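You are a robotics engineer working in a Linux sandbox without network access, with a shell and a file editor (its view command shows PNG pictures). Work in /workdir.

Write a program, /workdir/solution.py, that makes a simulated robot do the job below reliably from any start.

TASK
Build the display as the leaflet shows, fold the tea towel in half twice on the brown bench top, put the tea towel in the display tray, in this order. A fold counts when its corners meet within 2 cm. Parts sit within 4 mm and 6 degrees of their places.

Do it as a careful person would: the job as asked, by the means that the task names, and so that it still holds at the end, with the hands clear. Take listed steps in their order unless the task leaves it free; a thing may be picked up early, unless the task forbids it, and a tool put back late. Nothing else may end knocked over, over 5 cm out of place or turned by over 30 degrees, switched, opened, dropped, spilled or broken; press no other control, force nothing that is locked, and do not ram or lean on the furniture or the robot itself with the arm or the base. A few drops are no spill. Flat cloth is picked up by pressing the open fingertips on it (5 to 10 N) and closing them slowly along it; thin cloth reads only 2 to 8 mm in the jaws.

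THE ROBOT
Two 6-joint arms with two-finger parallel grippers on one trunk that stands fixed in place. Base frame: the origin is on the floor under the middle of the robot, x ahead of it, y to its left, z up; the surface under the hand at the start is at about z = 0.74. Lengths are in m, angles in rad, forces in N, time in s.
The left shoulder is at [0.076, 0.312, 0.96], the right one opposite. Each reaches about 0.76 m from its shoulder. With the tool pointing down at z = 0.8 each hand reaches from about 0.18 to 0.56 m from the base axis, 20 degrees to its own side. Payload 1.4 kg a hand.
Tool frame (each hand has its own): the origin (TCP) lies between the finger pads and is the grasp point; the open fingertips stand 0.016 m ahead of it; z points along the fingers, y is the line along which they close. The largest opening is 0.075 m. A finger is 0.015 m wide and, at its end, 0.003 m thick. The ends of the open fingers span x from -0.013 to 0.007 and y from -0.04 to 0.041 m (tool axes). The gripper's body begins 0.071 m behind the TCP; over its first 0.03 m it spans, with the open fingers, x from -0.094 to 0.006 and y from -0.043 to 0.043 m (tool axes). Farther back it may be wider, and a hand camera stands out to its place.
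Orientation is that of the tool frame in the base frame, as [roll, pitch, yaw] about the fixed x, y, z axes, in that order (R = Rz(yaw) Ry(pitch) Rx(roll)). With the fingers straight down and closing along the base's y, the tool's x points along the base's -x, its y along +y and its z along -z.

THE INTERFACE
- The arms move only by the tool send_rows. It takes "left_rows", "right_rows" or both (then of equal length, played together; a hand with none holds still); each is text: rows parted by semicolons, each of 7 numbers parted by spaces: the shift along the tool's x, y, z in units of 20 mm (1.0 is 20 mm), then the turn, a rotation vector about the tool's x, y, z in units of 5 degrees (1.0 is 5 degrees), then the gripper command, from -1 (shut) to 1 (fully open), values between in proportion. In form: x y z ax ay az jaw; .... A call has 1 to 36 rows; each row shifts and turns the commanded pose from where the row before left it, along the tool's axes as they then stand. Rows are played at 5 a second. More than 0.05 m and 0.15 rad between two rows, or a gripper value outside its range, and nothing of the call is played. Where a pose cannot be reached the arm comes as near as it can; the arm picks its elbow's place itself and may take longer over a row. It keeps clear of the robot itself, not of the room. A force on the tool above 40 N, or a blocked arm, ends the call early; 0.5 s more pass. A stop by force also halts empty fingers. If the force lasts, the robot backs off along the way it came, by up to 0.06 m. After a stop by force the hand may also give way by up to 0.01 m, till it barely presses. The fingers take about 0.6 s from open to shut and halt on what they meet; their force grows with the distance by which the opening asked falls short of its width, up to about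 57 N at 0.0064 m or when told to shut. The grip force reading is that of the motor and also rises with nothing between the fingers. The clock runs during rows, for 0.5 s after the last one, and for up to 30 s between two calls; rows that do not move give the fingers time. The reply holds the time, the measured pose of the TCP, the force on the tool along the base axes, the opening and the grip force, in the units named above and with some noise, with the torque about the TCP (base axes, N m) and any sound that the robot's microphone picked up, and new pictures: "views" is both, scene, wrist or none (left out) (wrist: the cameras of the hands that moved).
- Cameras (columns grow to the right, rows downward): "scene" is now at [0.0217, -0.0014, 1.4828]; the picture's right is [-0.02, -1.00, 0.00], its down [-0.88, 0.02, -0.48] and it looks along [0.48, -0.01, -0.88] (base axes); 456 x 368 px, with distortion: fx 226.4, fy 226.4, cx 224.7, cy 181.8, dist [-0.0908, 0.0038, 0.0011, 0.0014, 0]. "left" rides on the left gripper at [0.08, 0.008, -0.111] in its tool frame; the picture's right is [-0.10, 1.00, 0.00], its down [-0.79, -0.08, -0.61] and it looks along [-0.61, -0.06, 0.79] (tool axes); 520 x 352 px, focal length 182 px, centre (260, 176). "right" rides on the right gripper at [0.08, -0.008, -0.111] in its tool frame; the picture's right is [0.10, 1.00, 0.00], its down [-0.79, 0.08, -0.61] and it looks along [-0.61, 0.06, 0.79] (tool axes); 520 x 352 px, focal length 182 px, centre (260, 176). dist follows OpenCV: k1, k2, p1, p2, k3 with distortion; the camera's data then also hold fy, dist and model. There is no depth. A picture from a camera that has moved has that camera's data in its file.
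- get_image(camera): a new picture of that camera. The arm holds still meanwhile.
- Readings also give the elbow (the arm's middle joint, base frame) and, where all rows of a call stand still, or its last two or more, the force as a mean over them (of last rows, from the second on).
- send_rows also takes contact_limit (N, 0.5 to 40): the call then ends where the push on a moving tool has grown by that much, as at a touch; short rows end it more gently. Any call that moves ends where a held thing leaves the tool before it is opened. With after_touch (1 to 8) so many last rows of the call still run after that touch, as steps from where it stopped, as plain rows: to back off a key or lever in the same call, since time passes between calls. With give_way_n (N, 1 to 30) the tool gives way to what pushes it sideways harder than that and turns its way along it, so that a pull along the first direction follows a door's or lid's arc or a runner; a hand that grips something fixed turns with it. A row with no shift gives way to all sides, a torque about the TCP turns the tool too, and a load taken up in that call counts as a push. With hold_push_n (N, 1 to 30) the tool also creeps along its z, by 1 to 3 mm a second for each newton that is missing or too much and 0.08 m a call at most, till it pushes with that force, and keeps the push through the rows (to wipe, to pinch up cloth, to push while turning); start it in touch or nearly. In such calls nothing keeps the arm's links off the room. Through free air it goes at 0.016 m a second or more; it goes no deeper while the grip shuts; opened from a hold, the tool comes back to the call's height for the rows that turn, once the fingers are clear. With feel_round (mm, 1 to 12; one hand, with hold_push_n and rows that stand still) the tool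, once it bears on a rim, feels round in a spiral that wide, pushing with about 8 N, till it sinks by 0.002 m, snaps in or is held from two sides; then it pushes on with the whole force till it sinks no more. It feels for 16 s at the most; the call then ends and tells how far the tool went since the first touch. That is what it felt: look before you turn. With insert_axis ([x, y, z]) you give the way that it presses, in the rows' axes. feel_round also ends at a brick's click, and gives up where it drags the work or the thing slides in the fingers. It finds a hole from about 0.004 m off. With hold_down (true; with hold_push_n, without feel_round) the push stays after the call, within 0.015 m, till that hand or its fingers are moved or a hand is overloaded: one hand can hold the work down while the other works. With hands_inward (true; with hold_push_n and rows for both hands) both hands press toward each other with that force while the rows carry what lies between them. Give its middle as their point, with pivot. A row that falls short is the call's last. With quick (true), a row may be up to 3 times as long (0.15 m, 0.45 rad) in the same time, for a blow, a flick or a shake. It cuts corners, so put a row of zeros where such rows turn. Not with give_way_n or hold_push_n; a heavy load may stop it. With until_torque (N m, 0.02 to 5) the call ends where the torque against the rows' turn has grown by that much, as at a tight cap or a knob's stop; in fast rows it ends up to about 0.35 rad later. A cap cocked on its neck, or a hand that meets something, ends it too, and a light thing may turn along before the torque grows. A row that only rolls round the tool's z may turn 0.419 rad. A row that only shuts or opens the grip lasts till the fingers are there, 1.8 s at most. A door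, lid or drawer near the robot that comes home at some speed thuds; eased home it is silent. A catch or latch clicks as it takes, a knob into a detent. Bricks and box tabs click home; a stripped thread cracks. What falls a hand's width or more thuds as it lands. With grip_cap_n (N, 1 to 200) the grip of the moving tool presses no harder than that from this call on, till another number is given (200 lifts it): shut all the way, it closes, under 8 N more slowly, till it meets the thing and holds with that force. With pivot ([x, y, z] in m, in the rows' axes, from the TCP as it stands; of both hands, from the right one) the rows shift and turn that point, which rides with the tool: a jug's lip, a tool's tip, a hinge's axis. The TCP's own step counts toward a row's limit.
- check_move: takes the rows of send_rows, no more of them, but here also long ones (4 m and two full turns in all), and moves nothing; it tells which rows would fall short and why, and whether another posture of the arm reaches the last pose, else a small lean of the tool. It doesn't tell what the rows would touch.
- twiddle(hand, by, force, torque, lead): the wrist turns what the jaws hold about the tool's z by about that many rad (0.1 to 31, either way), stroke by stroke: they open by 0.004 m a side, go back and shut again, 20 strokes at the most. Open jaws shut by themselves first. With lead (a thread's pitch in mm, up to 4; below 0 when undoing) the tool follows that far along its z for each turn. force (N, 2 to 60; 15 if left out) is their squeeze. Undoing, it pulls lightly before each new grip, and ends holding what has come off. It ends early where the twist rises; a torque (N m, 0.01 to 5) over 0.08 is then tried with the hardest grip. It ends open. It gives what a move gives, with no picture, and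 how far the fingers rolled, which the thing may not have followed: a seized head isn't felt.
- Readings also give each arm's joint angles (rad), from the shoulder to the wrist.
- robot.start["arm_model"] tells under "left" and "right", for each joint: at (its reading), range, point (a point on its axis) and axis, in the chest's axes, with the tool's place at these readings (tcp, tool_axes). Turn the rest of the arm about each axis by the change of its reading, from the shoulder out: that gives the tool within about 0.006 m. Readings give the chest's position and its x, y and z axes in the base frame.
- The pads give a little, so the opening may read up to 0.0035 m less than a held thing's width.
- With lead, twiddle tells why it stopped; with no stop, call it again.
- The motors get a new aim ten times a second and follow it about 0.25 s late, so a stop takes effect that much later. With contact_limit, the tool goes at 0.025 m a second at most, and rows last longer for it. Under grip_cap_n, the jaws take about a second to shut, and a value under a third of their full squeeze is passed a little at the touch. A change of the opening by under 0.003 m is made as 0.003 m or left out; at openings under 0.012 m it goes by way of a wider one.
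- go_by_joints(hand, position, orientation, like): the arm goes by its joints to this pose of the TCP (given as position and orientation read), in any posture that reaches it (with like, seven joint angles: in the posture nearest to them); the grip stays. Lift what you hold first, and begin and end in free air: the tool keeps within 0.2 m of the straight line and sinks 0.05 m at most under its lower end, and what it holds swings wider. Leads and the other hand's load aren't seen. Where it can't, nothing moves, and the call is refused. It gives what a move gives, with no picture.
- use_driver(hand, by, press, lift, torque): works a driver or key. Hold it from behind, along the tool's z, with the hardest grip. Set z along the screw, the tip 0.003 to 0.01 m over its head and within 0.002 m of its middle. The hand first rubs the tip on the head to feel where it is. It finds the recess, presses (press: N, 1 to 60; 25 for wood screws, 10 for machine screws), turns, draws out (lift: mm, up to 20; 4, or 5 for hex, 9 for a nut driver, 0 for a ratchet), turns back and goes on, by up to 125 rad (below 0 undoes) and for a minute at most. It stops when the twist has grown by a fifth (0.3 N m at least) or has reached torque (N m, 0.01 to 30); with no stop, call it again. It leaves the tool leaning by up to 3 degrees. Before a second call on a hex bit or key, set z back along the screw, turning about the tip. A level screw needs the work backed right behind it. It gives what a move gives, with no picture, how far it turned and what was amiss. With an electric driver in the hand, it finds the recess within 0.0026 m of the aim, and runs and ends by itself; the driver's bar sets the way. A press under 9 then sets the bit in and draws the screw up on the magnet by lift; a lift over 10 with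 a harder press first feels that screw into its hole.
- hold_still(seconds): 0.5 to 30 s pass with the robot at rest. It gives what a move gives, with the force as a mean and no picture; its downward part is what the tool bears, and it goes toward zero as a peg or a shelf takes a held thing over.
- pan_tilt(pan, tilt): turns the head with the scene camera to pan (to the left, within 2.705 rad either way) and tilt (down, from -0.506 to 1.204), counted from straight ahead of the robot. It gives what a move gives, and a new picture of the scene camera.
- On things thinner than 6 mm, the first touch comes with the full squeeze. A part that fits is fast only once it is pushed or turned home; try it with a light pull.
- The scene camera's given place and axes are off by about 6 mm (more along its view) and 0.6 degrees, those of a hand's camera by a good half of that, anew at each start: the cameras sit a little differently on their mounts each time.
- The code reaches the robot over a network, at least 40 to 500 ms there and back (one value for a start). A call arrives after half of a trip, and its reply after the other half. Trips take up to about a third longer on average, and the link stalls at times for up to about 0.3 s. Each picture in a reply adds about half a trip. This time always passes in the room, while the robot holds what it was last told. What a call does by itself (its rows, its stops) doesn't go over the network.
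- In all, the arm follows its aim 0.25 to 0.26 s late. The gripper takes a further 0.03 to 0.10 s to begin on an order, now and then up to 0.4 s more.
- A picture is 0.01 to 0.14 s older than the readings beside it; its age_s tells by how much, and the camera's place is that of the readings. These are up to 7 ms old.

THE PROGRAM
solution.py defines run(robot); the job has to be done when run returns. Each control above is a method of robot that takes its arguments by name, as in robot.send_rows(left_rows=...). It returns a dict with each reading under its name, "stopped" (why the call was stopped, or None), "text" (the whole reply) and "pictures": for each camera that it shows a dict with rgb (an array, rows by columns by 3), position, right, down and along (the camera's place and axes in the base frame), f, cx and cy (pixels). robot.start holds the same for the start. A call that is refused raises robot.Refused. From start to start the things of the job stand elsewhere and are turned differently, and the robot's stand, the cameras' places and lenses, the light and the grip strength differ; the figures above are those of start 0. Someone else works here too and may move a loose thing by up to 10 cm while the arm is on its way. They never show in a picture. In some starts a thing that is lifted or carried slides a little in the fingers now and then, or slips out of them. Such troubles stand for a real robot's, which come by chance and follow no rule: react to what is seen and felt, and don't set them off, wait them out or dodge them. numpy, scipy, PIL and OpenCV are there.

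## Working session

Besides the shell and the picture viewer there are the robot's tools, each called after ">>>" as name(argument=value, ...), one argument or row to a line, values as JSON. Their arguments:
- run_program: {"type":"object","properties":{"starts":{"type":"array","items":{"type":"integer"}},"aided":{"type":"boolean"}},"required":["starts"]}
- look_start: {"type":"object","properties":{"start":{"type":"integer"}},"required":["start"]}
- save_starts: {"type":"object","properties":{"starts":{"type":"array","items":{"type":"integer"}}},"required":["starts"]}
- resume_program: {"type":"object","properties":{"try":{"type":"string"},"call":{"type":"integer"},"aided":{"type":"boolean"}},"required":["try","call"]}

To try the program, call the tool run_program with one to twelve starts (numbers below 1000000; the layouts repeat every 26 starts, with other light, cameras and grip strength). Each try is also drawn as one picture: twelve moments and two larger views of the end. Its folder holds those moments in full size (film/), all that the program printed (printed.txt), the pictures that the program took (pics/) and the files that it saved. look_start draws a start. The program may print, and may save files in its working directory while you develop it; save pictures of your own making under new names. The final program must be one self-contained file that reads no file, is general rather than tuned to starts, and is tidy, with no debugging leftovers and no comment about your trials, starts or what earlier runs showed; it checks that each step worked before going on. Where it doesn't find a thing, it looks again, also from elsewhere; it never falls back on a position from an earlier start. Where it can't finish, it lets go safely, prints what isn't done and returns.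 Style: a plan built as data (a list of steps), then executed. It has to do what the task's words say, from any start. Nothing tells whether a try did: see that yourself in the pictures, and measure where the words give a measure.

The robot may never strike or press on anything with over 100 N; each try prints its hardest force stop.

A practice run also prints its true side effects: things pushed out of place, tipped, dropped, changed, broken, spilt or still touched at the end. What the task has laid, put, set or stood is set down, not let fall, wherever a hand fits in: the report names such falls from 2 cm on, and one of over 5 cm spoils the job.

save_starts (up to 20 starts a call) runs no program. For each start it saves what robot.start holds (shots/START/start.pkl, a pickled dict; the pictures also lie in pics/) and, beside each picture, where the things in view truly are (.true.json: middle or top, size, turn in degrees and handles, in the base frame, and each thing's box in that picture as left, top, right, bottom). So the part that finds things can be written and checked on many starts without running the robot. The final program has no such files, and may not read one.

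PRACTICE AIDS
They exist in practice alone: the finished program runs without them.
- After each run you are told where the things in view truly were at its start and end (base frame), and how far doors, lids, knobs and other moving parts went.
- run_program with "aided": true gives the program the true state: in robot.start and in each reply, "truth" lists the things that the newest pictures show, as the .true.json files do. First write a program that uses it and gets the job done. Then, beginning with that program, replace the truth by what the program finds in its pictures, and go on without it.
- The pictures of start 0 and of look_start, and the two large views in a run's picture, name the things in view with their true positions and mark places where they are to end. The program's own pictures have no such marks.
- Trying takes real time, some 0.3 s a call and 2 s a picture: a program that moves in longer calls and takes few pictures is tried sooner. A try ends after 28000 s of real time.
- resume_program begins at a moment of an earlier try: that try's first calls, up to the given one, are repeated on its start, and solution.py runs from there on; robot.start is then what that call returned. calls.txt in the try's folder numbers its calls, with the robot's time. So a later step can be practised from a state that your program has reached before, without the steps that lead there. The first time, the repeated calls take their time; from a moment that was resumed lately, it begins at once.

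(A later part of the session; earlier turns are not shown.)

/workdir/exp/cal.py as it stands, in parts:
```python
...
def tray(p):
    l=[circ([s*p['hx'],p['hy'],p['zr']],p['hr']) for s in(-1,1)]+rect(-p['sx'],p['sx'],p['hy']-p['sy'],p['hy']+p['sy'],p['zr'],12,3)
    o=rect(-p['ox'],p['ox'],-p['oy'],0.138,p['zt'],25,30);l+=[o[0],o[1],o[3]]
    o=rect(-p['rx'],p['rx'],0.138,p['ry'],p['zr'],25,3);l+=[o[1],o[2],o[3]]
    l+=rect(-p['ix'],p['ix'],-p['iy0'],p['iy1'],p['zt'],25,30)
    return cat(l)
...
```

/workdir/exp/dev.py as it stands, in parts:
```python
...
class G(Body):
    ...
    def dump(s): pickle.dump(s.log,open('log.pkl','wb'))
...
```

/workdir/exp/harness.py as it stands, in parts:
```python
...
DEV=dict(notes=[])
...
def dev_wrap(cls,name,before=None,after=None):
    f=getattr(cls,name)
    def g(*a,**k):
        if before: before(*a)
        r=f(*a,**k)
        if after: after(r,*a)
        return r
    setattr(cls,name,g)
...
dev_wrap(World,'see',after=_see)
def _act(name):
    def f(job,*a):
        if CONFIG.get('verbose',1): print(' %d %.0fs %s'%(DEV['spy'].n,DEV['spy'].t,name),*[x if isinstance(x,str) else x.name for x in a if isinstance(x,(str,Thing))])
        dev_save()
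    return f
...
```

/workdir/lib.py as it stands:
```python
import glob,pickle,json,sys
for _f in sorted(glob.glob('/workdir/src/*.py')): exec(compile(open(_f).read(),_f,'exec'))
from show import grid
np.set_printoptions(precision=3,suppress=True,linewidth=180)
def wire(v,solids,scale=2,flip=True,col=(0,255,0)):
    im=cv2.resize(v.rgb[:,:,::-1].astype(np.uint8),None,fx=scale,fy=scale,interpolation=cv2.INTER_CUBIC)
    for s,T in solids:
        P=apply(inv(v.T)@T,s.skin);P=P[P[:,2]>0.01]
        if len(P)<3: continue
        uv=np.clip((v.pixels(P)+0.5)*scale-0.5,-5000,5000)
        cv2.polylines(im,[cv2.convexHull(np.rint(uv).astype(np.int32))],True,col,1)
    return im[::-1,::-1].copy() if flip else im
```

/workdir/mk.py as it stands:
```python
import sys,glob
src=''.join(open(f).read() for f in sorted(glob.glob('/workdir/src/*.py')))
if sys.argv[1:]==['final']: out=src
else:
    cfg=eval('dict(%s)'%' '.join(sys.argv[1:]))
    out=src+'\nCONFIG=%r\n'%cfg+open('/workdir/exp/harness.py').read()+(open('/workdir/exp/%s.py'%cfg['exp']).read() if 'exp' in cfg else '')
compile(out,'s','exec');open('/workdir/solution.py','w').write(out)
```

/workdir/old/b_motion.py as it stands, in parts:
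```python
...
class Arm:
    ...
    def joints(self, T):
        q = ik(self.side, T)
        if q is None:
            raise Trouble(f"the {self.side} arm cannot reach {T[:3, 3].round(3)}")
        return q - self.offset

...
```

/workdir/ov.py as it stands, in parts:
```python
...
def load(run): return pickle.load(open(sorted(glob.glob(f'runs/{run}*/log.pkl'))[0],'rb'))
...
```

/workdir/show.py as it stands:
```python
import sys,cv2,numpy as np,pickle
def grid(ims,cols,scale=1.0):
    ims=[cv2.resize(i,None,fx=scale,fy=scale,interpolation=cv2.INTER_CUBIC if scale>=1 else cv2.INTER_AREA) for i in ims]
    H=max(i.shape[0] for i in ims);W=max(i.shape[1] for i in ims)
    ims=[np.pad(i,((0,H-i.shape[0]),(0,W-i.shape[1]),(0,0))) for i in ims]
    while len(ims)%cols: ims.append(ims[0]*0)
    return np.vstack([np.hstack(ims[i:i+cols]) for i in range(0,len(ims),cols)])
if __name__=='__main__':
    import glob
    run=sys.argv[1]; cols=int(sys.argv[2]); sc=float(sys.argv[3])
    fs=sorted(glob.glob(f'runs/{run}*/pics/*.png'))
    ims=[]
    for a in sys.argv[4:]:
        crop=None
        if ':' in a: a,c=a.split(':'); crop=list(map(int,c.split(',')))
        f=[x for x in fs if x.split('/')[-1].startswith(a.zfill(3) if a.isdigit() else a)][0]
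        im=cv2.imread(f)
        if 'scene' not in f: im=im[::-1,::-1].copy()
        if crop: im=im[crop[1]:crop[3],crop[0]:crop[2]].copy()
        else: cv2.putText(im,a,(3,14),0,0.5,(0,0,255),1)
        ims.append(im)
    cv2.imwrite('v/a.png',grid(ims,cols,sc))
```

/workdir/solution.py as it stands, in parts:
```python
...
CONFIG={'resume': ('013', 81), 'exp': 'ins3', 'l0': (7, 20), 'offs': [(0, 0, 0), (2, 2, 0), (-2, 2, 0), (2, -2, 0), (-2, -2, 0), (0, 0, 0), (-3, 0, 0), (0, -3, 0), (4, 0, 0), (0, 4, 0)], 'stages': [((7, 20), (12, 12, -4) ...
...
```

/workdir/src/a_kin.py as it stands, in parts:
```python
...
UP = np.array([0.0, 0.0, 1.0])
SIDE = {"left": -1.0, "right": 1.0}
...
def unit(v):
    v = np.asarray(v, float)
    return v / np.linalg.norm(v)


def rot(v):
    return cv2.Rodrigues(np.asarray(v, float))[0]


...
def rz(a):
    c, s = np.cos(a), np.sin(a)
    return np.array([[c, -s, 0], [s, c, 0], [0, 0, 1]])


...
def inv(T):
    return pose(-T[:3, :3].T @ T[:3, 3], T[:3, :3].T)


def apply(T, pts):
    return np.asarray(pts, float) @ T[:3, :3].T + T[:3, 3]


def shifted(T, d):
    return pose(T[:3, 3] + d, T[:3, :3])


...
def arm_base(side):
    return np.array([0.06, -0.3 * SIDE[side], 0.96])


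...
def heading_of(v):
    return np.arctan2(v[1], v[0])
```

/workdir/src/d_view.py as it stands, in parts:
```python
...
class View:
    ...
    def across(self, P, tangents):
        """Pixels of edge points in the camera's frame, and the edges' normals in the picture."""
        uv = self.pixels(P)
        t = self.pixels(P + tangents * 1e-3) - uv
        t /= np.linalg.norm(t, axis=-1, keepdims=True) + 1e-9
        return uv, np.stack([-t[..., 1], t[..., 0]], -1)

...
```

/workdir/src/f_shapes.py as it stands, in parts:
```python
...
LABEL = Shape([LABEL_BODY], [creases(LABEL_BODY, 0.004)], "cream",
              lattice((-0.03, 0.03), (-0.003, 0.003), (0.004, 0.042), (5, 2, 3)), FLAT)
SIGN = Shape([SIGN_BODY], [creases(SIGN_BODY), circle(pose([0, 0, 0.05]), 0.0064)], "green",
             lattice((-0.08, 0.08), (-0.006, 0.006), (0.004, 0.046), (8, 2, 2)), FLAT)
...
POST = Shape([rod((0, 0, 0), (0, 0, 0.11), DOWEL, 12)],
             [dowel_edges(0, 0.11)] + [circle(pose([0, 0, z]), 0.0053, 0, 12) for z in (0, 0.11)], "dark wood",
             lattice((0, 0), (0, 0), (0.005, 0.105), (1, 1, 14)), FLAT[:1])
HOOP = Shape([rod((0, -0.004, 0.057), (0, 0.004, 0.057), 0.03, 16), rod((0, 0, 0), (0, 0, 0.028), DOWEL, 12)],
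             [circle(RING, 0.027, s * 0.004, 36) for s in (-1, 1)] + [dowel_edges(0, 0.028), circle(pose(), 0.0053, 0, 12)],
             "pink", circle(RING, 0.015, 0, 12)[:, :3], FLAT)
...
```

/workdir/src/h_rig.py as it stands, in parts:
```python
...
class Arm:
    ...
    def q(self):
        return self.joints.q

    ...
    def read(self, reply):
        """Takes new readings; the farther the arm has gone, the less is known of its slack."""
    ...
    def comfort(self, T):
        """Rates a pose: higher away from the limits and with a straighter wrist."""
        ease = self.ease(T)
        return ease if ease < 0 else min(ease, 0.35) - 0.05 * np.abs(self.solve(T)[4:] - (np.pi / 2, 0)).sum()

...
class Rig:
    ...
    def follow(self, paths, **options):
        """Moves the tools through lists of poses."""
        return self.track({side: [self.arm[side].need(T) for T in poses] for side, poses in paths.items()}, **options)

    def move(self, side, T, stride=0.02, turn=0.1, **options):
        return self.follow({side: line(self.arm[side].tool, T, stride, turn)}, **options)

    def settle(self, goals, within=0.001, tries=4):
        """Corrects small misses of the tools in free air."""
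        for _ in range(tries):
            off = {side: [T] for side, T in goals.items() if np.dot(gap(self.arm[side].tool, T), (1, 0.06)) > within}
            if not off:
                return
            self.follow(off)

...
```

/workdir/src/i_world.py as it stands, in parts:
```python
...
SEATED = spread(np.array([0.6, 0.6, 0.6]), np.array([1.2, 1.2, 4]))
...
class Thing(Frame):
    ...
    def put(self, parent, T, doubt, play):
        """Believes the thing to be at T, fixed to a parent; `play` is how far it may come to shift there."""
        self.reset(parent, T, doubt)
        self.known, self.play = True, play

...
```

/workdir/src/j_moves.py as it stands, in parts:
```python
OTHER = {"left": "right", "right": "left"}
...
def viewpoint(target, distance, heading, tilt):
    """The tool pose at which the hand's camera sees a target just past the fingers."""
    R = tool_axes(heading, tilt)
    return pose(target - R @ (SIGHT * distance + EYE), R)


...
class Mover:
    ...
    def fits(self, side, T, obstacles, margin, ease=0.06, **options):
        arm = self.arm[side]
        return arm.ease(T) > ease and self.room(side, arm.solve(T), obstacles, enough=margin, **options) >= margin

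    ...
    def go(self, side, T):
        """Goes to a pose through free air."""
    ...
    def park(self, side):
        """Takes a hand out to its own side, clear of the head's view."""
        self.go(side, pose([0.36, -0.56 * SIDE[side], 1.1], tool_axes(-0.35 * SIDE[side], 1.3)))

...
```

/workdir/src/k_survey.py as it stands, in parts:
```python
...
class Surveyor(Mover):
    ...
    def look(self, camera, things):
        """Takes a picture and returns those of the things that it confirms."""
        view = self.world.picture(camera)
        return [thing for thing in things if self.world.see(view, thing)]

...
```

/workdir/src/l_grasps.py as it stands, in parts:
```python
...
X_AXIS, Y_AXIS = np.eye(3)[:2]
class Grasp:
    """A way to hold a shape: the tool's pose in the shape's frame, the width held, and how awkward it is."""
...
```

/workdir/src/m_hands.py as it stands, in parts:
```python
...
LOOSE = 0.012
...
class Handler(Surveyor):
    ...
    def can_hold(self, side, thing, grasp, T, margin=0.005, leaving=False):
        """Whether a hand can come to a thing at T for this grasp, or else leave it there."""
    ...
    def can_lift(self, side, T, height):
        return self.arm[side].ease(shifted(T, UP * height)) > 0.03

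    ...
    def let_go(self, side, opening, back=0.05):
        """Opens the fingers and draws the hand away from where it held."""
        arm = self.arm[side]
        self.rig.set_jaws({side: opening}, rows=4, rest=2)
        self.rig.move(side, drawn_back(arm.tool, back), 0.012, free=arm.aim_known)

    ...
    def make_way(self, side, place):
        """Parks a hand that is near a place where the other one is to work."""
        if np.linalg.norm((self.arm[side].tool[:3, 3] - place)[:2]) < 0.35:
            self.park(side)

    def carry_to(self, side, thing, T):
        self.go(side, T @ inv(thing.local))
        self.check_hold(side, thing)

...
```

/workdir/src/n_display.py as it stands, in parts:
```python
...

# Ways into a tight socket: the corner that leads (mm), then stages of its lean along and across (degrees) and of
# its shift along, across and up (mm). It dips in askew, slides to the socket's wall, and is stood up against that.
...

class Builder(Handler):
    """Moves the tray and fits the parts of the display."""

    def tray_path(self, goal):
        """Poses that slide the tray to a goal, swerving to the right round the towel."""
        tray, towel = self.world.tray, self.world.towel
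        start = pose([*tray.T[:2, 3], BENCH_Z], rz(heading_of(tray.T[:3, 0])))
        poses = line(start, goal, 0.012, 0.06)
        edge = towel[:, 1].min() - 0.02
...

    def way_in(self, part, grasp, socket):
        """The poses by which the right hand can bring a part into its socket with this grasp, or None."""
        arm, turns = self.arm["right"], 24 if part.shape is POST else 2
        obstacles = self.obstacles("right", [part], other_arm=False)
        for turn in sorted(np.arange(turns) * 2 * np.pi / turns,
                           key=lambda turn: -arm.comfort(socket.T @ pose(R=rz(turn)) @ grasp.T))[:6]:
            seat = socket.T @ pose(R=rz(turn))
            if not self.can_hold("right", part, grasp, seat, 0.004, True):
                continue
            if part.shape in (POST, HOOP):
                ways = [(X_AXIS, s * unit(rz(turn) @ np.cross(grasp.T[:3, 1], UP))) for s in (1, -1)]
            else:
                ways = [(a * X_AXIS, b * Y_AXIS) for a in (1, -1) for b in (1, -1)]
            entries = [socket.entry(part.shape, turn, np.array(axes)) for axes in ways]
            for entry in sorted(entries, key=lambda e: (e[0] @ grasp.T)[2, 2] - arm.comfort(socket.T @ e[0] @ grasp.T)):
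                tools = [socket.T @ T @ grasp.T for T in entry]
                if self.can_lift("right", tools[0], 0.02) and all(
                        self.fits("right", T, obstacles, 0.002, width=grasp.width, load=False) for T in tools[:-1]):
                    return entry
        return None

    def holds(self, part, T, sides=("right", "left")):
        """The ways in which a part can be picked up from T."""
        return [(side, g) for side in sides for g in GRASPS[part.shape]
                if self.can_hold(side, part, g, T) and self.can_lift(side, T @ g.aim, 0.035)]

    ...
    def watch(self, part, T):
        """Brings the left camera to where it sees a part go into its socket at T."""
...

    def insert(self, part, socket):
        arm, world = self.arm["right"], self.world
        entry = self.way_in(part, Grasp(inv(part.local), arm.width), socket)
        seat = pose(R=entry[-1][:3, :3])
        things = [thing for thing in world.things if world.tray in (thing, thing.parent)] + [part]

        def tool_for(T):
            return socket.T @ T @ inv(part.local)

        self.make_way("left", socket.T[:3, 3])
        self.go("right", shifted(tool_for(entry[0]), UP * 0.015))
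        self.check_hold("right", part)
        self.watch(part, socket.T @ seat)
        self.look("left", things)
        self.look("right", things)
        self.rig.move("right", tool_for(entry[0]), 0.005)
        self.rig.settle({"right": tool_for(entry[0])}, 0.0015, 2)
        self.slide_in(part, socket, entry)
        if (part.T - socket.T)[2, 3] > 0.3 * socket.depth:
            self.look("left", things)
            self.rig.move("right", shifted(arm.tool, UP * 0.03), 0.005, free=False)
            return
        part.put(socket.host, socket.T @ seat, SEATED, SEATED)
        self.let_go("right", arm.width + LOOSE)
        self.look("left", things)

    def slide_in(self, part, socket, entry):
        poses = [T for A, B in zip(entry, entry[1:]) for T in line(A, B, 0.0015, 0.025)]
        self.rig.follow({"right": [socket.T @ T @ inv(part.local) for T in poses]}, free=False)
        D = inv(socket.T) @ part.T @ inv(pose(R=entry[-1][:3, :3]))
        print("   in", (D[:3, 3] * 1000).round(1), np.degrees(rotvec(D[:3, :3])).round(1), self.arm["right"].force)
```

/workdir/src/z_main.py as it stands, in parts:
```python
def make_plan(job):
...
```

>>> resume_program(
  try="013_start0",
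  call=81,
)

```text
start 0: the program ran to its end; ended at 350 s after 135 calls; force stops 0; side effects: td label is still touched; picture: runs/019_start0/film.png
truly, at the start (base frame, m): display tray middle [0.516, -0.34, 0.754], turned -53.0 degrees; sign post middle [0.56, 0.523, 0.799], turned 166.0 degrees; sign post middle [0.549, 0.48, 0.799], turned 166.0 degrees; dark green sign middle [0.363, 0.565, 0.765], turned 139.0 degrees; cream label block middle [0.317, 0.4, 0.763], turned -12.0 degrees; little woven hoop middle [0.534, 0.417, 0.788], turned -104.0 degrees; tea towel middle [0.445, 0.11, 0.741], its own corners [[0.279, -0.123, 0.741], [0.596, -0.127, 0.745], [0.604, 0.335, 0.741], [0.287, 0.338, 0.741]], 100% lying open; brown bench top top [0.63, 0.1, 0.74], turned -90.0 degrees; display tray top [0.506, -0.348, 0.745], turned -53.0 degrees; post block middle [0.546, 0.465, 0.751], turned -104.0 degrees
truly, at the end (base frame, m): display tray middle [0.364, -0.338, 0.754], turned -4.0 degrees; sign post middle [0.56, 0.523, 0.799], turned 166.0 degrees; sign post middle [0.549, 0.48, 0.799], turned 166.0 degrees; dark green sign middle [0.363, 0.565, 0.765], turned 139.0 degrees; cream label block middle [0.37, -0.189, 0.813], turned -2.0 degrees; little woven hoop middle [0.534, 0.417, 0.788], turned -104.0 degrees; tea towel middle [0.445, 0.11, 0.741], its own corners [[0.279, -0.123, 0.741], [0.596, -0.127, 0.745], [0.604, 0.335, 0.741], [0.287, 0.338, 0.741]], 100% lying open; brown bench top top [0.63, 0.1, 0.74], turned -90.0 degrees; display tray top [0.363, -0.35, 0.745], turned -4.0 degrees
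(0, 0, 0) -6,-6,-0.7 -0,2,-3.0 0,2,-3.5 -0,1,-4.8 -0,2,-13.4 -1,2,-14.7
(2, 2, 0) -3,-3,-1.8 2,3,-1.8 3,2,-1.7 3,2,-2.9 3,2,-10.0 3,2,-12.5
(-2, 2, 0) -8,-3,-2.7 0,1,-2.6 1,1,-2.7 1,1,-4.3 1,2,-11.5 0,1,-14.0
(2, -2, 0) -4,-8,-0.5 -0,1,-2.9 -0,0,-3.6 0,0,-4.4 -1,2,-12.1 -0,1,-12.9
(-2, -2, 0) -9,-8,-0.5 -1,0,-2.9 -0,0,-3.5 -0,0,-3.8 -1,1,-12.6 -1,1,-13.2
(0, 0, 0) -6,-5,-0.9 -1,1,-2.7 0,1,-2.8 0,1,-3.7 -1,2,-12.1 -1,1,-13.0
(-3, 0, 0) -9,-5,-1.4 -5,1,-3.1 -4,1,-3.5 -3,2,0.2 -4,1,0.9 -4,0,1.0
(0, -3, 0) -6,-9,0.8 0,1,-2.0 1,1,-2.6 1,1,-3.4 0,2,-11.8 0,1,-13.1
(4, 0, 0) -3,-5,-1.1 1,1,-2.8 1,1,-3.4 1,0,-3.7 0,1,-11.6 0,1,-12.9
(0, 4, 0) -5,-1,-2.0 2,4,-2.2 3,4,-1.9 3,4,-3.0 3,5,-10.3 3,4,-12.7
calls 216 sim 350s real 328s
```

```bash
cd /workdir && python3 - <<'E'
s=open('src/n_display.py').read()
a=s.index('# Ways into a tight socket');b=s.index('class Builder')
s=s[:a]+'''# Ways into a tight socket. A part leans so that one corner dips in, slides to the socket's wall and is stood up
# against that. Each way gives that corner and where it first touches (mm along and across), then its stages:
# the lean along and across (degrees), and the push along, across and up (mm beyond where the corner has got to).
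PEG_WAY = ((0, 6), (0, -4), [(0, 20, 0, 10, -4), (0, 20, 6, 6, -4), (0, 20, -6, 6, -4), (0, 20, 0, 6, -5), (0, 0, 0, 4, -9)])
WAYS = {
    POST: PEG_WAY,
    HOOP: PEG_WAY,
    SIGN: ((0, -6), (0, 4), [(0, 20, 0, -10, -4), (0, 20, 6, -6, -4), (0, 20, -6, -6, -4), (0, 0, 0, -4, -9)]),
    LABEL: ((35, 6), (-4, -4), [(7, 20, 12, 10, -4), (7, 20, 12, 3, -3), (0, 20, 6, 5, -5), (0, 0, 0, 5, -9)]),
}


class Socket:
    """The place of a part: its pose on the thing that takes it, and how deep it goes in there."""

    def __init__(self, host, point, depth):
        self.host, self.local, self.depth = host, pose(np.array(point) - UP * depth), depth

    @property
    def T(self):
        return self.host.T @ self.local


class Entry:
    """One way of a part into its socket: its turn there, and the directions along and across."""

    def __init__(self, socket, shape, turn, along, across):
        self.socket, self.turn, self.axes = socket, pose(R=rz(turn)), np.array([along, across, UP])
        corner, start, stages = WAYS[shape]
        self.corner, self.start = np.array(corner) @ self.axes[:2] / 1000, np.array([*start, 0.0])
        self.leans, self.pushes = np.hsplit(np.array(stages, float), [2])

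    @property
    def seat(self):
        return self.socket.T @ self.turn

    def pose(self, lean, at):
        """The part's pose at this lean, with its corner so many mm from the socket's mouth."""
        place = self.corner + UP * self.socket.depth + at @ self.axes / 1000
        lean = rot(np.cross(UP, np.radians(lean) @ self.axes[:2]))
        return self.socket.T @ pose(place, lean) @ pose(-self.corner) @ self.turn

    def over(self, height):
        return self.pose(self.leans[0], self.start + UP * height)

    def reached(self, T):
        """Where the corner is, with the part at T."""
        place = apply(inv(self.socket.T) @ T @ inv(self.turn), self.corner)
        return self.axes @ (place - self.corner - UP * self.socket.depth) * 1000


'''+s[b:]
a=s.index('    def way_in(');b=s.index('    def holds(')
s=s[:a]+'''    def way_in(self, part, grasp, socket):
        """An entry by which the right hand can bring a part into its socket with this grasp, or None."""
        arm, turns = self.arm["right"], 24 if part.shape is POST else 2
        obstacles = self.obstacles("right", [part], other_arm=False)
        for turn in sorted(np.arange(turns) * 2 * np.pi / turns,
                           key=lambda turn: -arm.comfort(socket.T @ pose(R=rz(turn)) @ grasp.T))[:6]:
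            if not self.can_hold("right", part, grasp, socket.T @ pose(R=rz(turn)), 0.004, True):
                continue
            if part.shape in (POST, HOOP):
                closing = unit(rz(turn) @ grasp.T[:3, 1] * (1, 1, 0))
                ways = [(closing, s * np.cross(closing, UP)) for s in (1, -1)]
            else:
                ways = [(a * X_AXIS, b * Y_AXIS) for a in (1, -1) for b in (1, -1)]
            entries = [Entry(socket, part.shape, turn, *axes) for axes in ways]
            for entry in sorted(entries, key=lambda e: (e.over(0) @ grasp.T)[2, 2] - arm.comfort(e.over(0) @ grasp.T)):
                tools = [entry.pose(lean, -UP * 5) @ grasp.T for lean in np.unique(entry.leans, axis=0)]
                if self.can_lift("right", entry.over(0) @ grasp.T, 0.025) and all(
                        self.fits("right", T, obstacles, 0.002, width=grasp.width, load=False) for T in tools):
                    return entry
        return None

'''+s[b:]
a=s.index('    def insert(')
s=s[:a]+'''    def insert(self, part, socket):
        arm, world = self.arm["right"], self.world
        entry = self.way_in(part, Grasp(inv(part.local), arm.width), socket)
        things = [thing for thing in world.things if world.tray in (thing, thing.parent)] + [part]
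        self.make_way("left", socket.T[:3, 3])
        self.carry_to("right", part, entry.over(20))
        self.watch(part, entry.seat)
        self.look("left", things)
        self.look("right", things)
        if not self.slide_in(part, entry):
            self.rig.move("right", shifted(arm.tool, UP * 0.035), 0.005, free=False)
            return
        part.put(socket.host, entry.seat, SEATED, SEATED)
        self.let_go("right", arm.width + LOOSE)
        self.look("left", things)

    def slide_in(self, part, entry):
        """Feels a part into its socket. Returns whether it has gone home."""
        grip, lean, depth = inv(part.local), entry.leans[0], entry.socket.depth * 1000
        self.rig.move("right", entry.over(6) @ grip, 0.005)
        self.rig.settle({"right": entry.over(6) @ grip}, 0.0015, 2)
        self.rig.move("right", entry.over(-6) @ grip, 0.003, free=False)
        for goal, push in zip(entry.leans, entry.pushes):
            at, count = entry.reached(part.T), 3 + int(np.abs(goal - lean).max() / 2.5)
            poses = [entry.pose(lean + (goal - lean) * k / count, at + push * min(1, k / 3)) for k in range(1, count + 1)]
            self.rig.follow({"right": [T @ grip for T in poses]}, free=False)
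            lean = goal
        for _ in range(4):
            at = entry.reached(part.T)
            self.rig.move("right", entry.pose(lean, at - UP * 12) @ grip, 0.003, free=False)
            if entry.reached(part.T)[2] > at[2] - 2:
                break
        return entry.reached(part.T)[2] < 4 - depth
'''
open('src/n_display.py','w').write(s)
s=open('exp/harness.py').read()
s=s.replace("def _act(name):","""def _reach(r,e,T):
    if not DEV.setdefault('at',[]) or np.abs(DEV['at'][-1]-r).max()>1e-6: DEV['at'].append(r)
dev_wrap(Entry,'reached',after=_reach)
def _slide(r,*a):
    if CONFIG.get('verbose',1) or not r: print('  ',DEV['spy'].n,r,' '.join('%.0f,%.0f,%.1f'%tuple(o) for o in DEV['at']))
    DEV['at']=[]
dev_wrap(Job,'slide_in',after=_slide)
def _act(name):""")
open('exp/harness.py','w').write(s)
E
python3 mk.py "resume=('013',81),last=6"
```

```text
(no output)
```

>>> resume_program(
  try="013_start0",
  call=81,
  aided=true,
)

```text
start 0: the program ran to its end; ended at 346 s after 101 calls; force stops 0; side effects: none; picture: runs/020_start0/film.png
truly, at the start (base frame, m): display tray middle [0.516, -0.34, 0.754], turned -53.0 degrees; sign post middle [0.56, 0.523, 0.799], turned 166.0 degrees; sign post middle [0.549, 0.48, 0.799], turned 166.0 degrees; dark green sign middle [0.363, 0.565, 0.765], turned 139.0 degrees; cream label block middle [0.317, 0.4, 0.763], turned -12.0 degrees; little woven hoop middle [0.534, 0.417, 0.788], turned -104.0 degrees; tea towel middle [0.445, 0.11, 0.741], its own corners [[0.279, -0.123, 0.741], [0.596, -0.127, 0.745], [0.604, 0.335, 0.741], [0.287, 0.338, 0.741]], 100% lying open; brown bench top top [0.63, 0.1, 0.74], turned -90.0 degrees; display tray top [0.506, -0.348,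 0.745], turned -53.0 degrees; post block middle [0.546, 0.465, 0.751], turned -104.0 degrees
truly, at the end (base frame, m): display tray middle [0.366, -0.32, 0.754], turned -1.0 degrees; sign post middle [0.429, -0.171, 0.801], turned 77.0 degrees; sign post middle [0.549, 0.481, 0.799], turned 167.0 degrees; dark green sign middle [0.363, 0.565, 0.765], turned 139.0 degrees; cream label block middle [0.37, -0.17, 0.777], turned -1.0 degrees; little woven hoop middle [0.534, 0.417, 0.788], turned -103.0 degrees; tea towel middle [0.445, 0.11, 0.741], its own corners [[0.279, -0.123, 0.741], [0.596, -0.127, 0.745], [0.604, 0.335, 0.741], [0.287, 0.338, 0.741]], 100% lying open; brown bench top top [0.63, 0.1, 0.74], turned -90.0 degrees; display tray top [0.365, -0.332, 0.745], turned -1.0 degrees
 81 0s insert label
   95 False -4,-4,-2.6 0,3,-4.9 1,3,-5.3 1,1,-5.5 1,1,-3.3 1,1,-3.5
 96 178s insert label
   109 True -4,-2,-4.2 2,2,-4.9 4,2,-4.7 5,2,-5.4 4,4,-14.2 4,3,-15.1
 114 212s pick left first post
 128 237s hand_over first post
 146 272s insert first post
   162 False 1,-4,-1.4 1,0,-0.9 5,5,-1.1 4,6,-0.6 4,6,-1.8 7,12,0.1 10,14,-0.1
 163 307s insert first post
   178 True 0,-3,-1.2 0,2,-4.6 3,5,-5.4 3,5,-4.8 3,6,-5.8 2,8,-17.1 2,9,-21.2 2,9,-21.7
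calls 182 sim 345s real 401s
```

View /workdir/runs/020_start0/film.png

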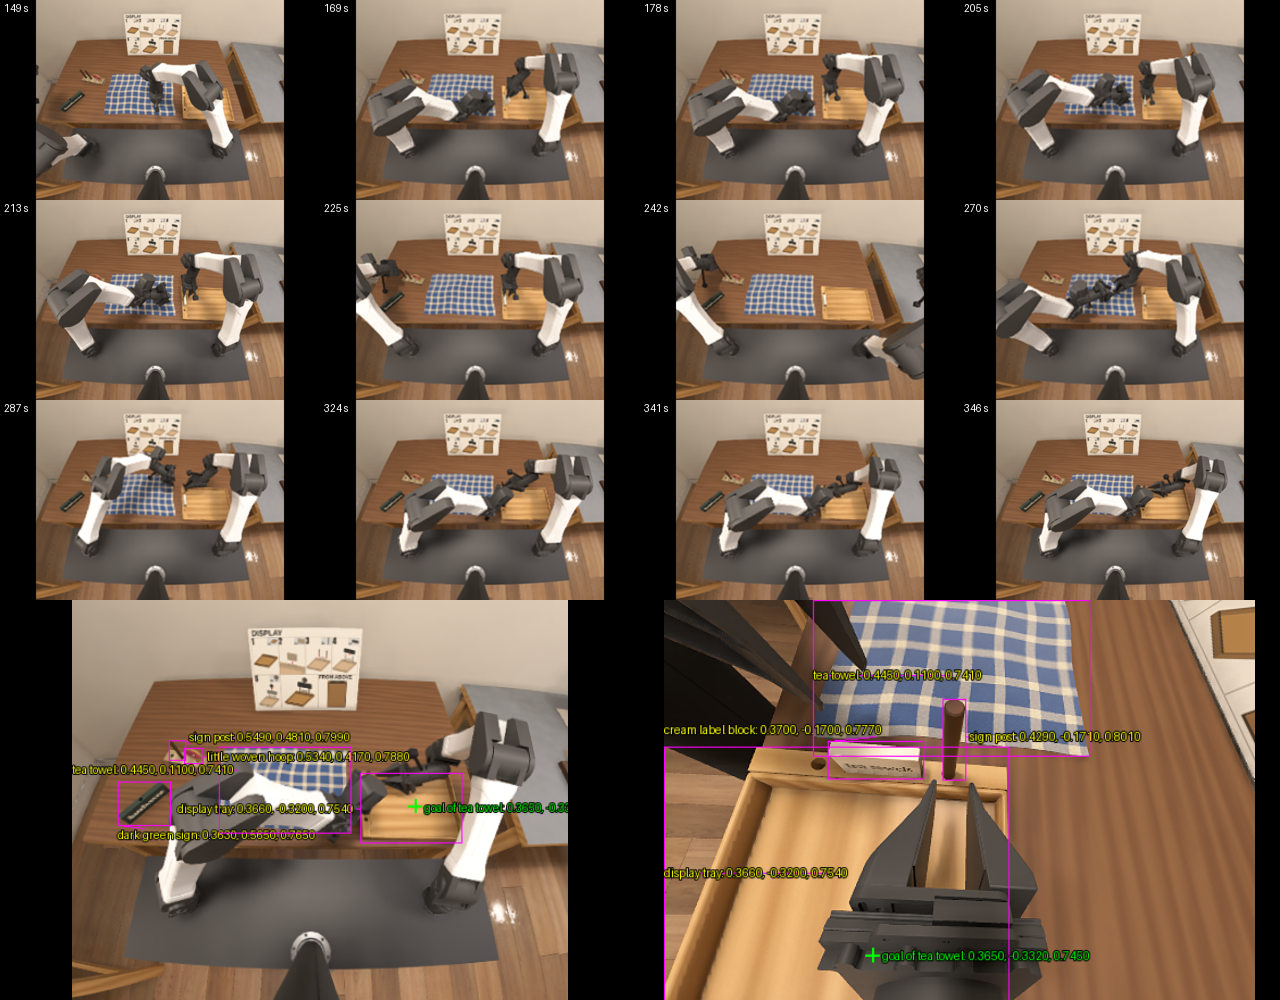

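```bash
cd /workdir && python3 ov.py 020 0-999
```

```text
83 r label True q0.92 s1.46 n49 u2 [ 0  2 -1] yaw -1 tilt 19/19
85 l tray True q0.71 s1.25 n253|q0.73 s1.22 n253 u22 [ 7 -5  0] yaw 2 tilt 2/0; label True q0.72 s1.24 n72|q0.84 s1.27 n72 u16 [1 0 6] yaw 0 tilt 19/19
86 r tray True q0.68 s1.05 n82|q0.68 s1.04 n82 u4 [7 2 0] yaw 2 tilt 2/0; label True q0.92 s1.42 n49 u1 [2 0 5] yaw -0 tilt 19/19
99 r label True q0.85 s1.30 n48 u2 [ 2 -2  2] yaw -1 tilt 19/19
101 l tray True q0.64 s1.08 n224|q0.65 s1.07 n224 u9 [ 7  2 -1] yaw 2 tilt 2/0; label True q0.86 s0.88 n62 u2 [ 2 -2  4] yaw -1 tilt 19/19
102 r tray True q0.96 s1.36 n134 u20 [ 3 -1  0] yaw 1 tilt 1/0; label True q0.88 s1.30 n48 u1 [ 2 -2  3] yaw -1 tilt 18/19
112 l tray True q0.57 s0.86 n204|q0.74 s0.88 n215 u17 [ 4 -2 -1] yaw -0 tilt 2/0; label True q0.88 s0.95 n57 u17 [ 2 -3  5] yaw 6 tilt 4/0
113 s tray True q0.56 s1.29 n147|q0.57 s1.31 n145 u5 [5 1 0] yaw 0 tilt 2/0; label True q0.68 s1.19 n41|q0.65 s1.17 n40 u25 [3 2 6] yaw -0 tilt 2/0
114 s post block False q0.27 s0.43 n114|q0.38 s0.57 n102 u25 ; first post False q0.05 s0.05 n56|q0.07 s0.05 n56 u25 
116 l post block True q0.90 s1.19 n111 u2 [2 7 0] yaw 0 tilt 1/0; first post True q0.91 s1.48 n54 u4 [2 7 0] yaw -84 tilt 1/0
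118 l post block True q0.89 s1.12 n110 u0 [2 7 0] yaw 0 tilt 1/0; first post True q0.91 s1.55 n56 u1 [2 7 0] yaw -81 tilt 1/0
128 l first post True q1.00 s1.52 n53 u2 [4 6 1] yaw -81 tilt 0/1
131 l first post True q1.00 s1.17 n53 u3 [4 1 0] yaw -77 tilt 28/28
134 r first post True q0.92 s1.22 n49 u4 [1 1 0] yaw -77 tilt 28/28
136 r first post True q0.98 s1.29 n49 u1 [2 1 0] yaw -77 tilt 29/28
146 r first post True q0.65 s1.04 n40|q0.62 s0.95 n43 u19 [-1  6  5] yaw -77 tilt 21/28
149 r first post True q0.68 s1.16 n43|q0.54 s1.27 n24 u6 [0 7 5] yaw -78 tilt 18/25
151 l tray True q0.72 s1.16 n212|q0.71 s1.16 n212 u11 [4 2 0] yaw -0 tilt 2/0; label True q0.88 s1.07 n57 u6 [3 2 6] yaw 1 tilt 3/0; first post True q0.96 s1.44 n53 u4 [ 1 -3  6] yaw -78 tilt 24/25
152 r tray True q0.74 s1.23 n120|q0.67 s1.24 n120 u17 [4 2 0] yaw -0 tilt 2/0; label True q0.80 s1.46 n56 u4 [3 2 6] yaw 1 tilt 3/0; first post True q0.69 s1.15 n37|q0.74 s1.19 n42 u4 [3 0 5] yaw -79 tilt 24/25
166 r first post True q0.73 s1.19 n39|q0.75 s1.26 n43 u0 [1 1 5] yaw -80 tilt 18/19
168 l tray True q0.56 s1.13 n168|q0.36 s1.01 n218 u12 [ 2 -5 -1] yaw 0 tilt 2/0; label True q0.54 s1.02 n60|q0.55 s0.95 n60 u29 [ 4 -4  8] yaw 1 tilt 4/0; first post True q0.86 s1.41 n22 u7 [ 1 -1  8] yaw -80 tilt 18/19
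169 r tray True q0.58 s1.19 n89|q0.57 s1.18 n89 u15 [ 2 -4 -1] yaw 0 tilt 2/0; label True q0.96 s1.63 n52 u11 [ 3 -4  8] yaw 1 tilt 2/0; first post True q0.74 s1.15 n39|q0.72 s1.23 n43 u1 [ 3 -3  7] yaw -79 tilt 19/19
181 l tray True q0.64 s1.25 n125|q0.72 s1.19 n161 u0 [ 1 -6 -1] yaw -1 tilt 2/0; label False q0.38 s1.01 n60|q0.49 s0.90 n60 u0 [ 3 -5  7] yaw 1 tilt 2/0; first post True q1.00 s1.55 n43 u14 [ 5 -4  7] yaw -77 tilt 2/0
182 s tray True q0.59 s1.34 n103|q0.62 s1.36 n105 u11 [ 2 -4 -1] yaw -1 tilt 2/0
```

```bash
cd /workdir && python3 ov.py 020 2 1.6 85 86 151 152
```

```text
(no output)
```

View /workdir/v/a.png

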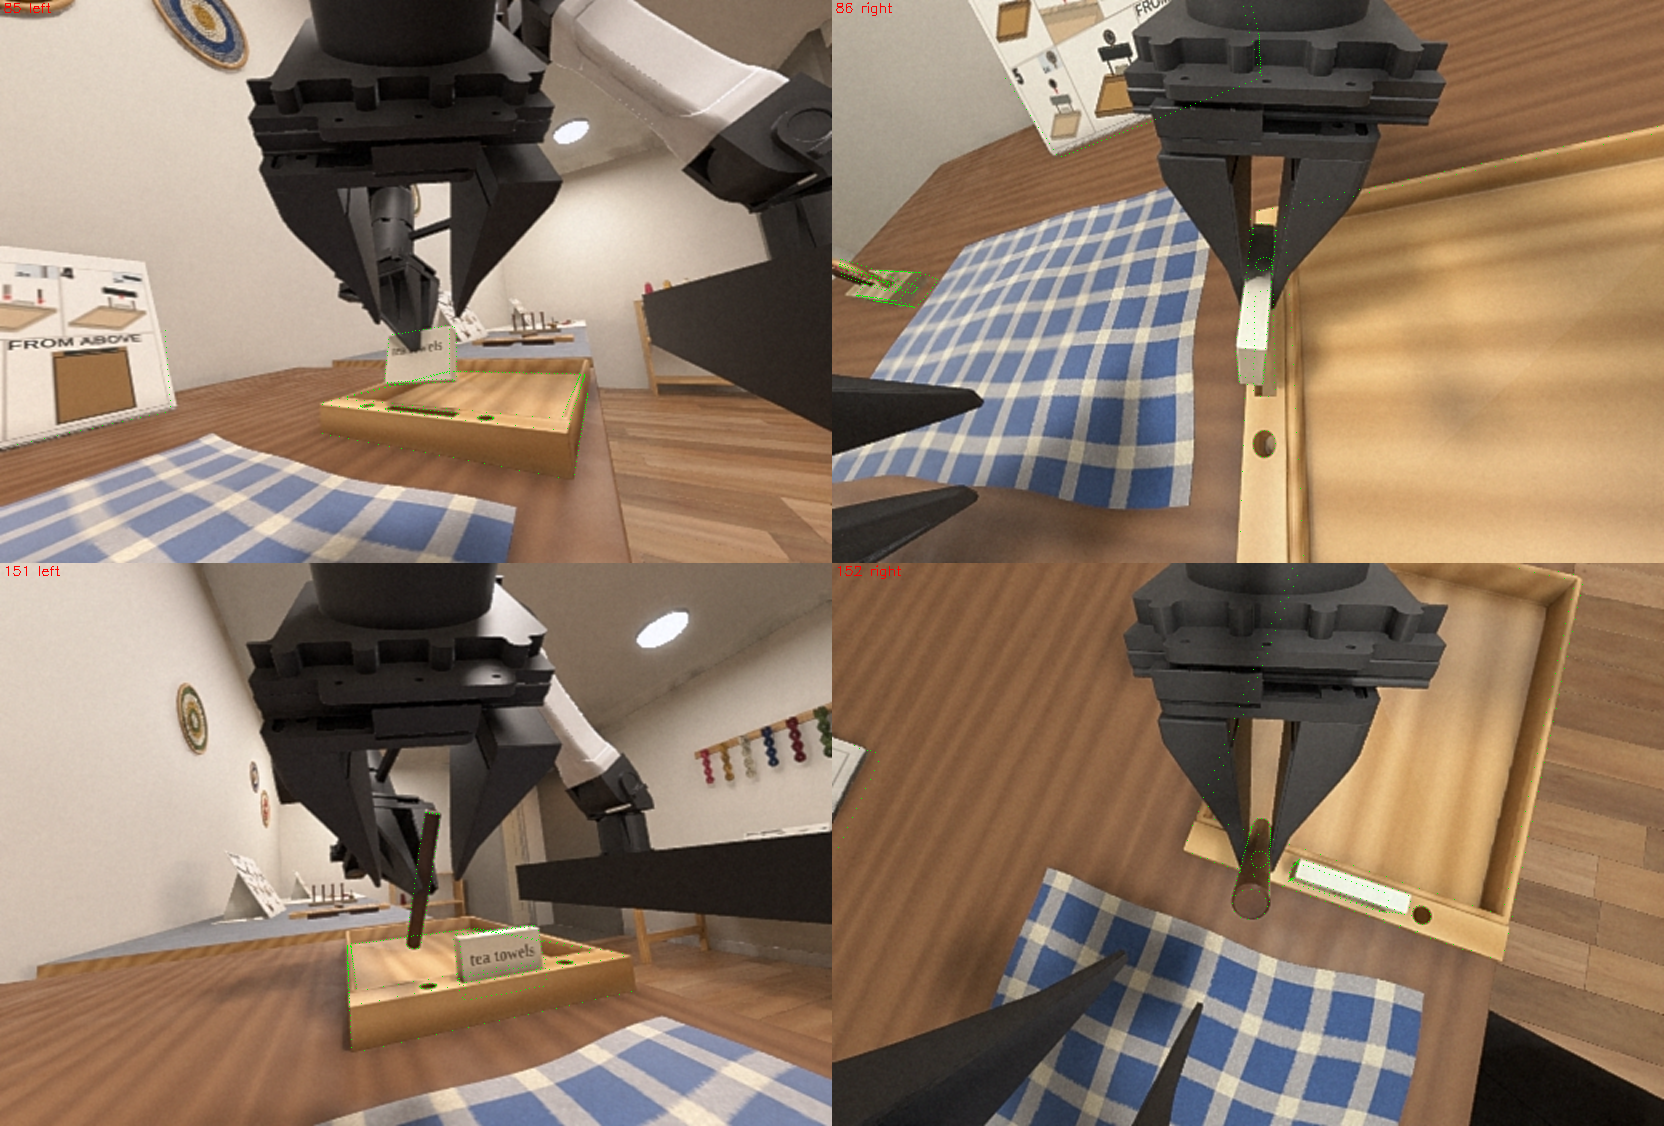

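```bash
cd /workdir && cat lib.py; head -c 2500 t12.py; echo ------; grep -l "cal1.pkl\|cal2.pkl\|fit2.pkl" *.py exp/*.py; python3 - <<'E'
import pickle
for f in ('cal2.pkl','fit2.pkl'):
    d=pickle.load(open(f,'rb'));print(f,type(d),len(d));x=d[0] if isinstance(d,list) else next(iter(d.items()));print(str(x)[:600])
E
```

```text
import glob,pickle,json,sys
for _f in sorted(glob.glob('/workdir/src/*.py')): exec(compile(open(_f).read(),_f,'exec'))
from show import grid
np.set_printoptions(precision=3,suppress=True,linewidth=180)
def wire(v,solids,scale=2,flip=True,col=(0,255,0)):
    im=cv2.resize(v.rgb[:,:,::-1].astype(np.uint8),None,fx=scale,fy=scale,interpolation=cv2.INTER_CUBIC)
    for s,T in solids:
        P=apply(inv(v.T)@T,s.skin);P=P[P[:,2]>0.01]
        if len(P)<3: continue
        uv=np.clip((v.pixels(P)+0.5)*scale-0.5,-5000,5000)
        cv2.polylines(im,[cv2.convexHull(np.rint(uv).astype(np.int32))],True,col,1)
    return im[::-1,::-1].copy() if flip else im
from lib import *
SH={'display tray':TRAY,'post block':BLOCK,'dark green sign':SIGN,'cream label block':LABEL,'little woven hoop':HOOP,'sign post':POST}
def truepose(t): return pose(np.array(t['centre'])-[0,0,t['size'][2]/2],rz(np.radians(t['yaw'])))
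out={}
for run in ['007_start3','007_start9','007_start12','012_start33','012_start35','012_start37','012_start41']:
    L=pickle.load(open(f'runs/{run}/log.pkl','rb'));n=int(run.split('start')[1])%26
    tr=[t for t in json.load(open(f'shots/{n}/pics/000_scene.true.json'))['things'] if t['name'] in SH and 'centre' in t]
    tr.sort(key=lambda t:list(SH).index(t['name']))
    B=Belief();things=[Frame(B,None,truepose(t),spread(np.array([.4,.4,.2]),np.array([.1,.1,.3]))) for t in tr]
    for h in SIDE:
      J=None
      for e in L:
        if e['cam']!=h or e['tag']!='view': continue
        q=e['q'] if 'q' in e else e['arms'][h]['q'];aim=e['aim'] if 'q' in e else e['arms'][h]['aim']
        if J is None: J=Joints(B,h,q);H=Frame(B,J,np.eye(4),spread(2,0.5));C=Frame(B,H,inv(J.T)@stated_pose(e['pic']),spread(3,0.4));M=C.local
        J.q=q;H.local=np.eye(4);B.forget(H,spread(6,1.2));v=View(e['pic'],C);k=0
        for t,f in zip(tr,things):
            if (h=='right')!=('tray' in t['name']) or t['name'] in('sign post','little woven hoop'): continue
            sh=SH[t['name']]
            scr=[(s,g.T,0.001) for u,g in zip(tr,things) if g is not f for s in SH[u['name']].solids]+[(s,T,0.004) for s,T in hand_solids(h,H.T,0.075)[:7]]
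            D=B.between(f,C)+spread(1,0.5);m=Match(v,sh,anneal(v,sh,f.T,D,scr),D,scr)
            if m.good and B.fuse(v,f,m,40): k+=1
        class Z: 
            def twist(s): return np.zeros((6,len(B.cov)))
        if k: out.setdefault((run,h),[]).append(dict(q=q,aim=aim,T=C.T,M=M,cov=B.between(C,Z())))
pickle.dump(out,open('fit2.pkl','wb'))
------
t12.py
t13.py
t2.py
t3.py
t4.py
t5.py
cal2.pkl <class 'list'> 66
{'s': 3, 'i': 13, 'h': 'right', 'q': array([-0.52 , -0.038,  2.276,  0.524,  1.129, -0.539]), 'aim': array([-0.51749724, -0.0207997 ,  2.28583749,  0.51048144,  1.11689304,
       -0.54752836]), 'T0': array([[-0.22733349,  0.35079735,  0.90843861,  0.2144    ],
       [ 0.96889347, -0.01220939,  0.24717681, -0.436     ],
       [ 0.09780045,  0.9363718 , -0.33710966,  0.9379    ],
       [ 0.        ,  0.        ,  0.        ,  1.        ]]), 'T': array([[-0.27627729,  0.38788028,  0.87932915,  0.21839055],
       [ 0.953733  , -0.00224925,  0.30064648, -0.44099228],
       [ 0.11859267,  0.92
fit2.pkl <class 'dict'> 13
(('007_start3', 'left'), [{'q': array([-0.023,  0.836,  0.908,  1.414,  1.7  , -1.698]), 'aim': array([-0.01999576,  0.81357088,  0.9028261 ,  1.41740985,  1.68980388,
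       -1.68907903]), 'T': array([[ 0.97240038, -0.12421185, -0.19750675,  0.5578089 ],
       [-0.20845109, -0.84277645, -0.49626202,  0.43973509],
       [-0.10481241,  0.52373588, -0.84540824,  1.04036408],
       [ 0.        ,  0.        ,  0.        ,  1.        ]]), 'M': array([[-0.0978775 , -0.78622425, -0.6101405 ,  0.08076883],
       [ 0.99519751, -0.0781776 , -0.05890827,  0.00793565],
       [-0.00138421, -0.61297609
```

```bash
cd /workdir && cat > exp/cal3.py <<'E'
def experiment(job):
    w=job.world;rng=np.random.default_rng(5);out=[]
    for s in make_plan(job)[:4]: s[1](*s[2:])
    for side in SIDE:
        arm=job.arm[side];job.park(OTHER[side])
        target=w.tray.middle if side=='right' else np.mean([t.middle for t in (w.block,w.sign,w.label)],0)
        k=0;obs=job.obstacles(side)
        for _ in range(3000):
            tilt=rng.uniform(-0.3,1.5)
            T=viewpoint(target+rng.normal(0,0.03,3)+UP*0.12*max(0,tilt-0.7),rng.uniform(0.24,0.36),heading_of(target-arm_base(side))+rng.uniform(-1.4,1.4),tilt)@pose(R=rz(rng.uniform(-1.5,1.5)*(rng.random()<0.6)))
            if (tilt>0.8)!=(k%2==0) or not job.fits(side,T,obs,0.03,0.1): continue
            try: job.go(side,T)
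            except Trouble: continue
            pic=job.rig.robot.get_image(camera=side)['pictures'][side]
            out.append(dict(h=side,q=arm.q.copy(),aim=arm.aim.copy(),pic=pic,off=arm.joints.local.copy(),base=arm.joints.parent.T,M=arm.camera.local,leaflet=w.leaflet.T));k+=1
            if k==24: break
    pickle.dump(out,open('cal.pkl','wb'))
E
python3 mk.py "exp='cal3',verbose=0"
```

```text
(no output)
```

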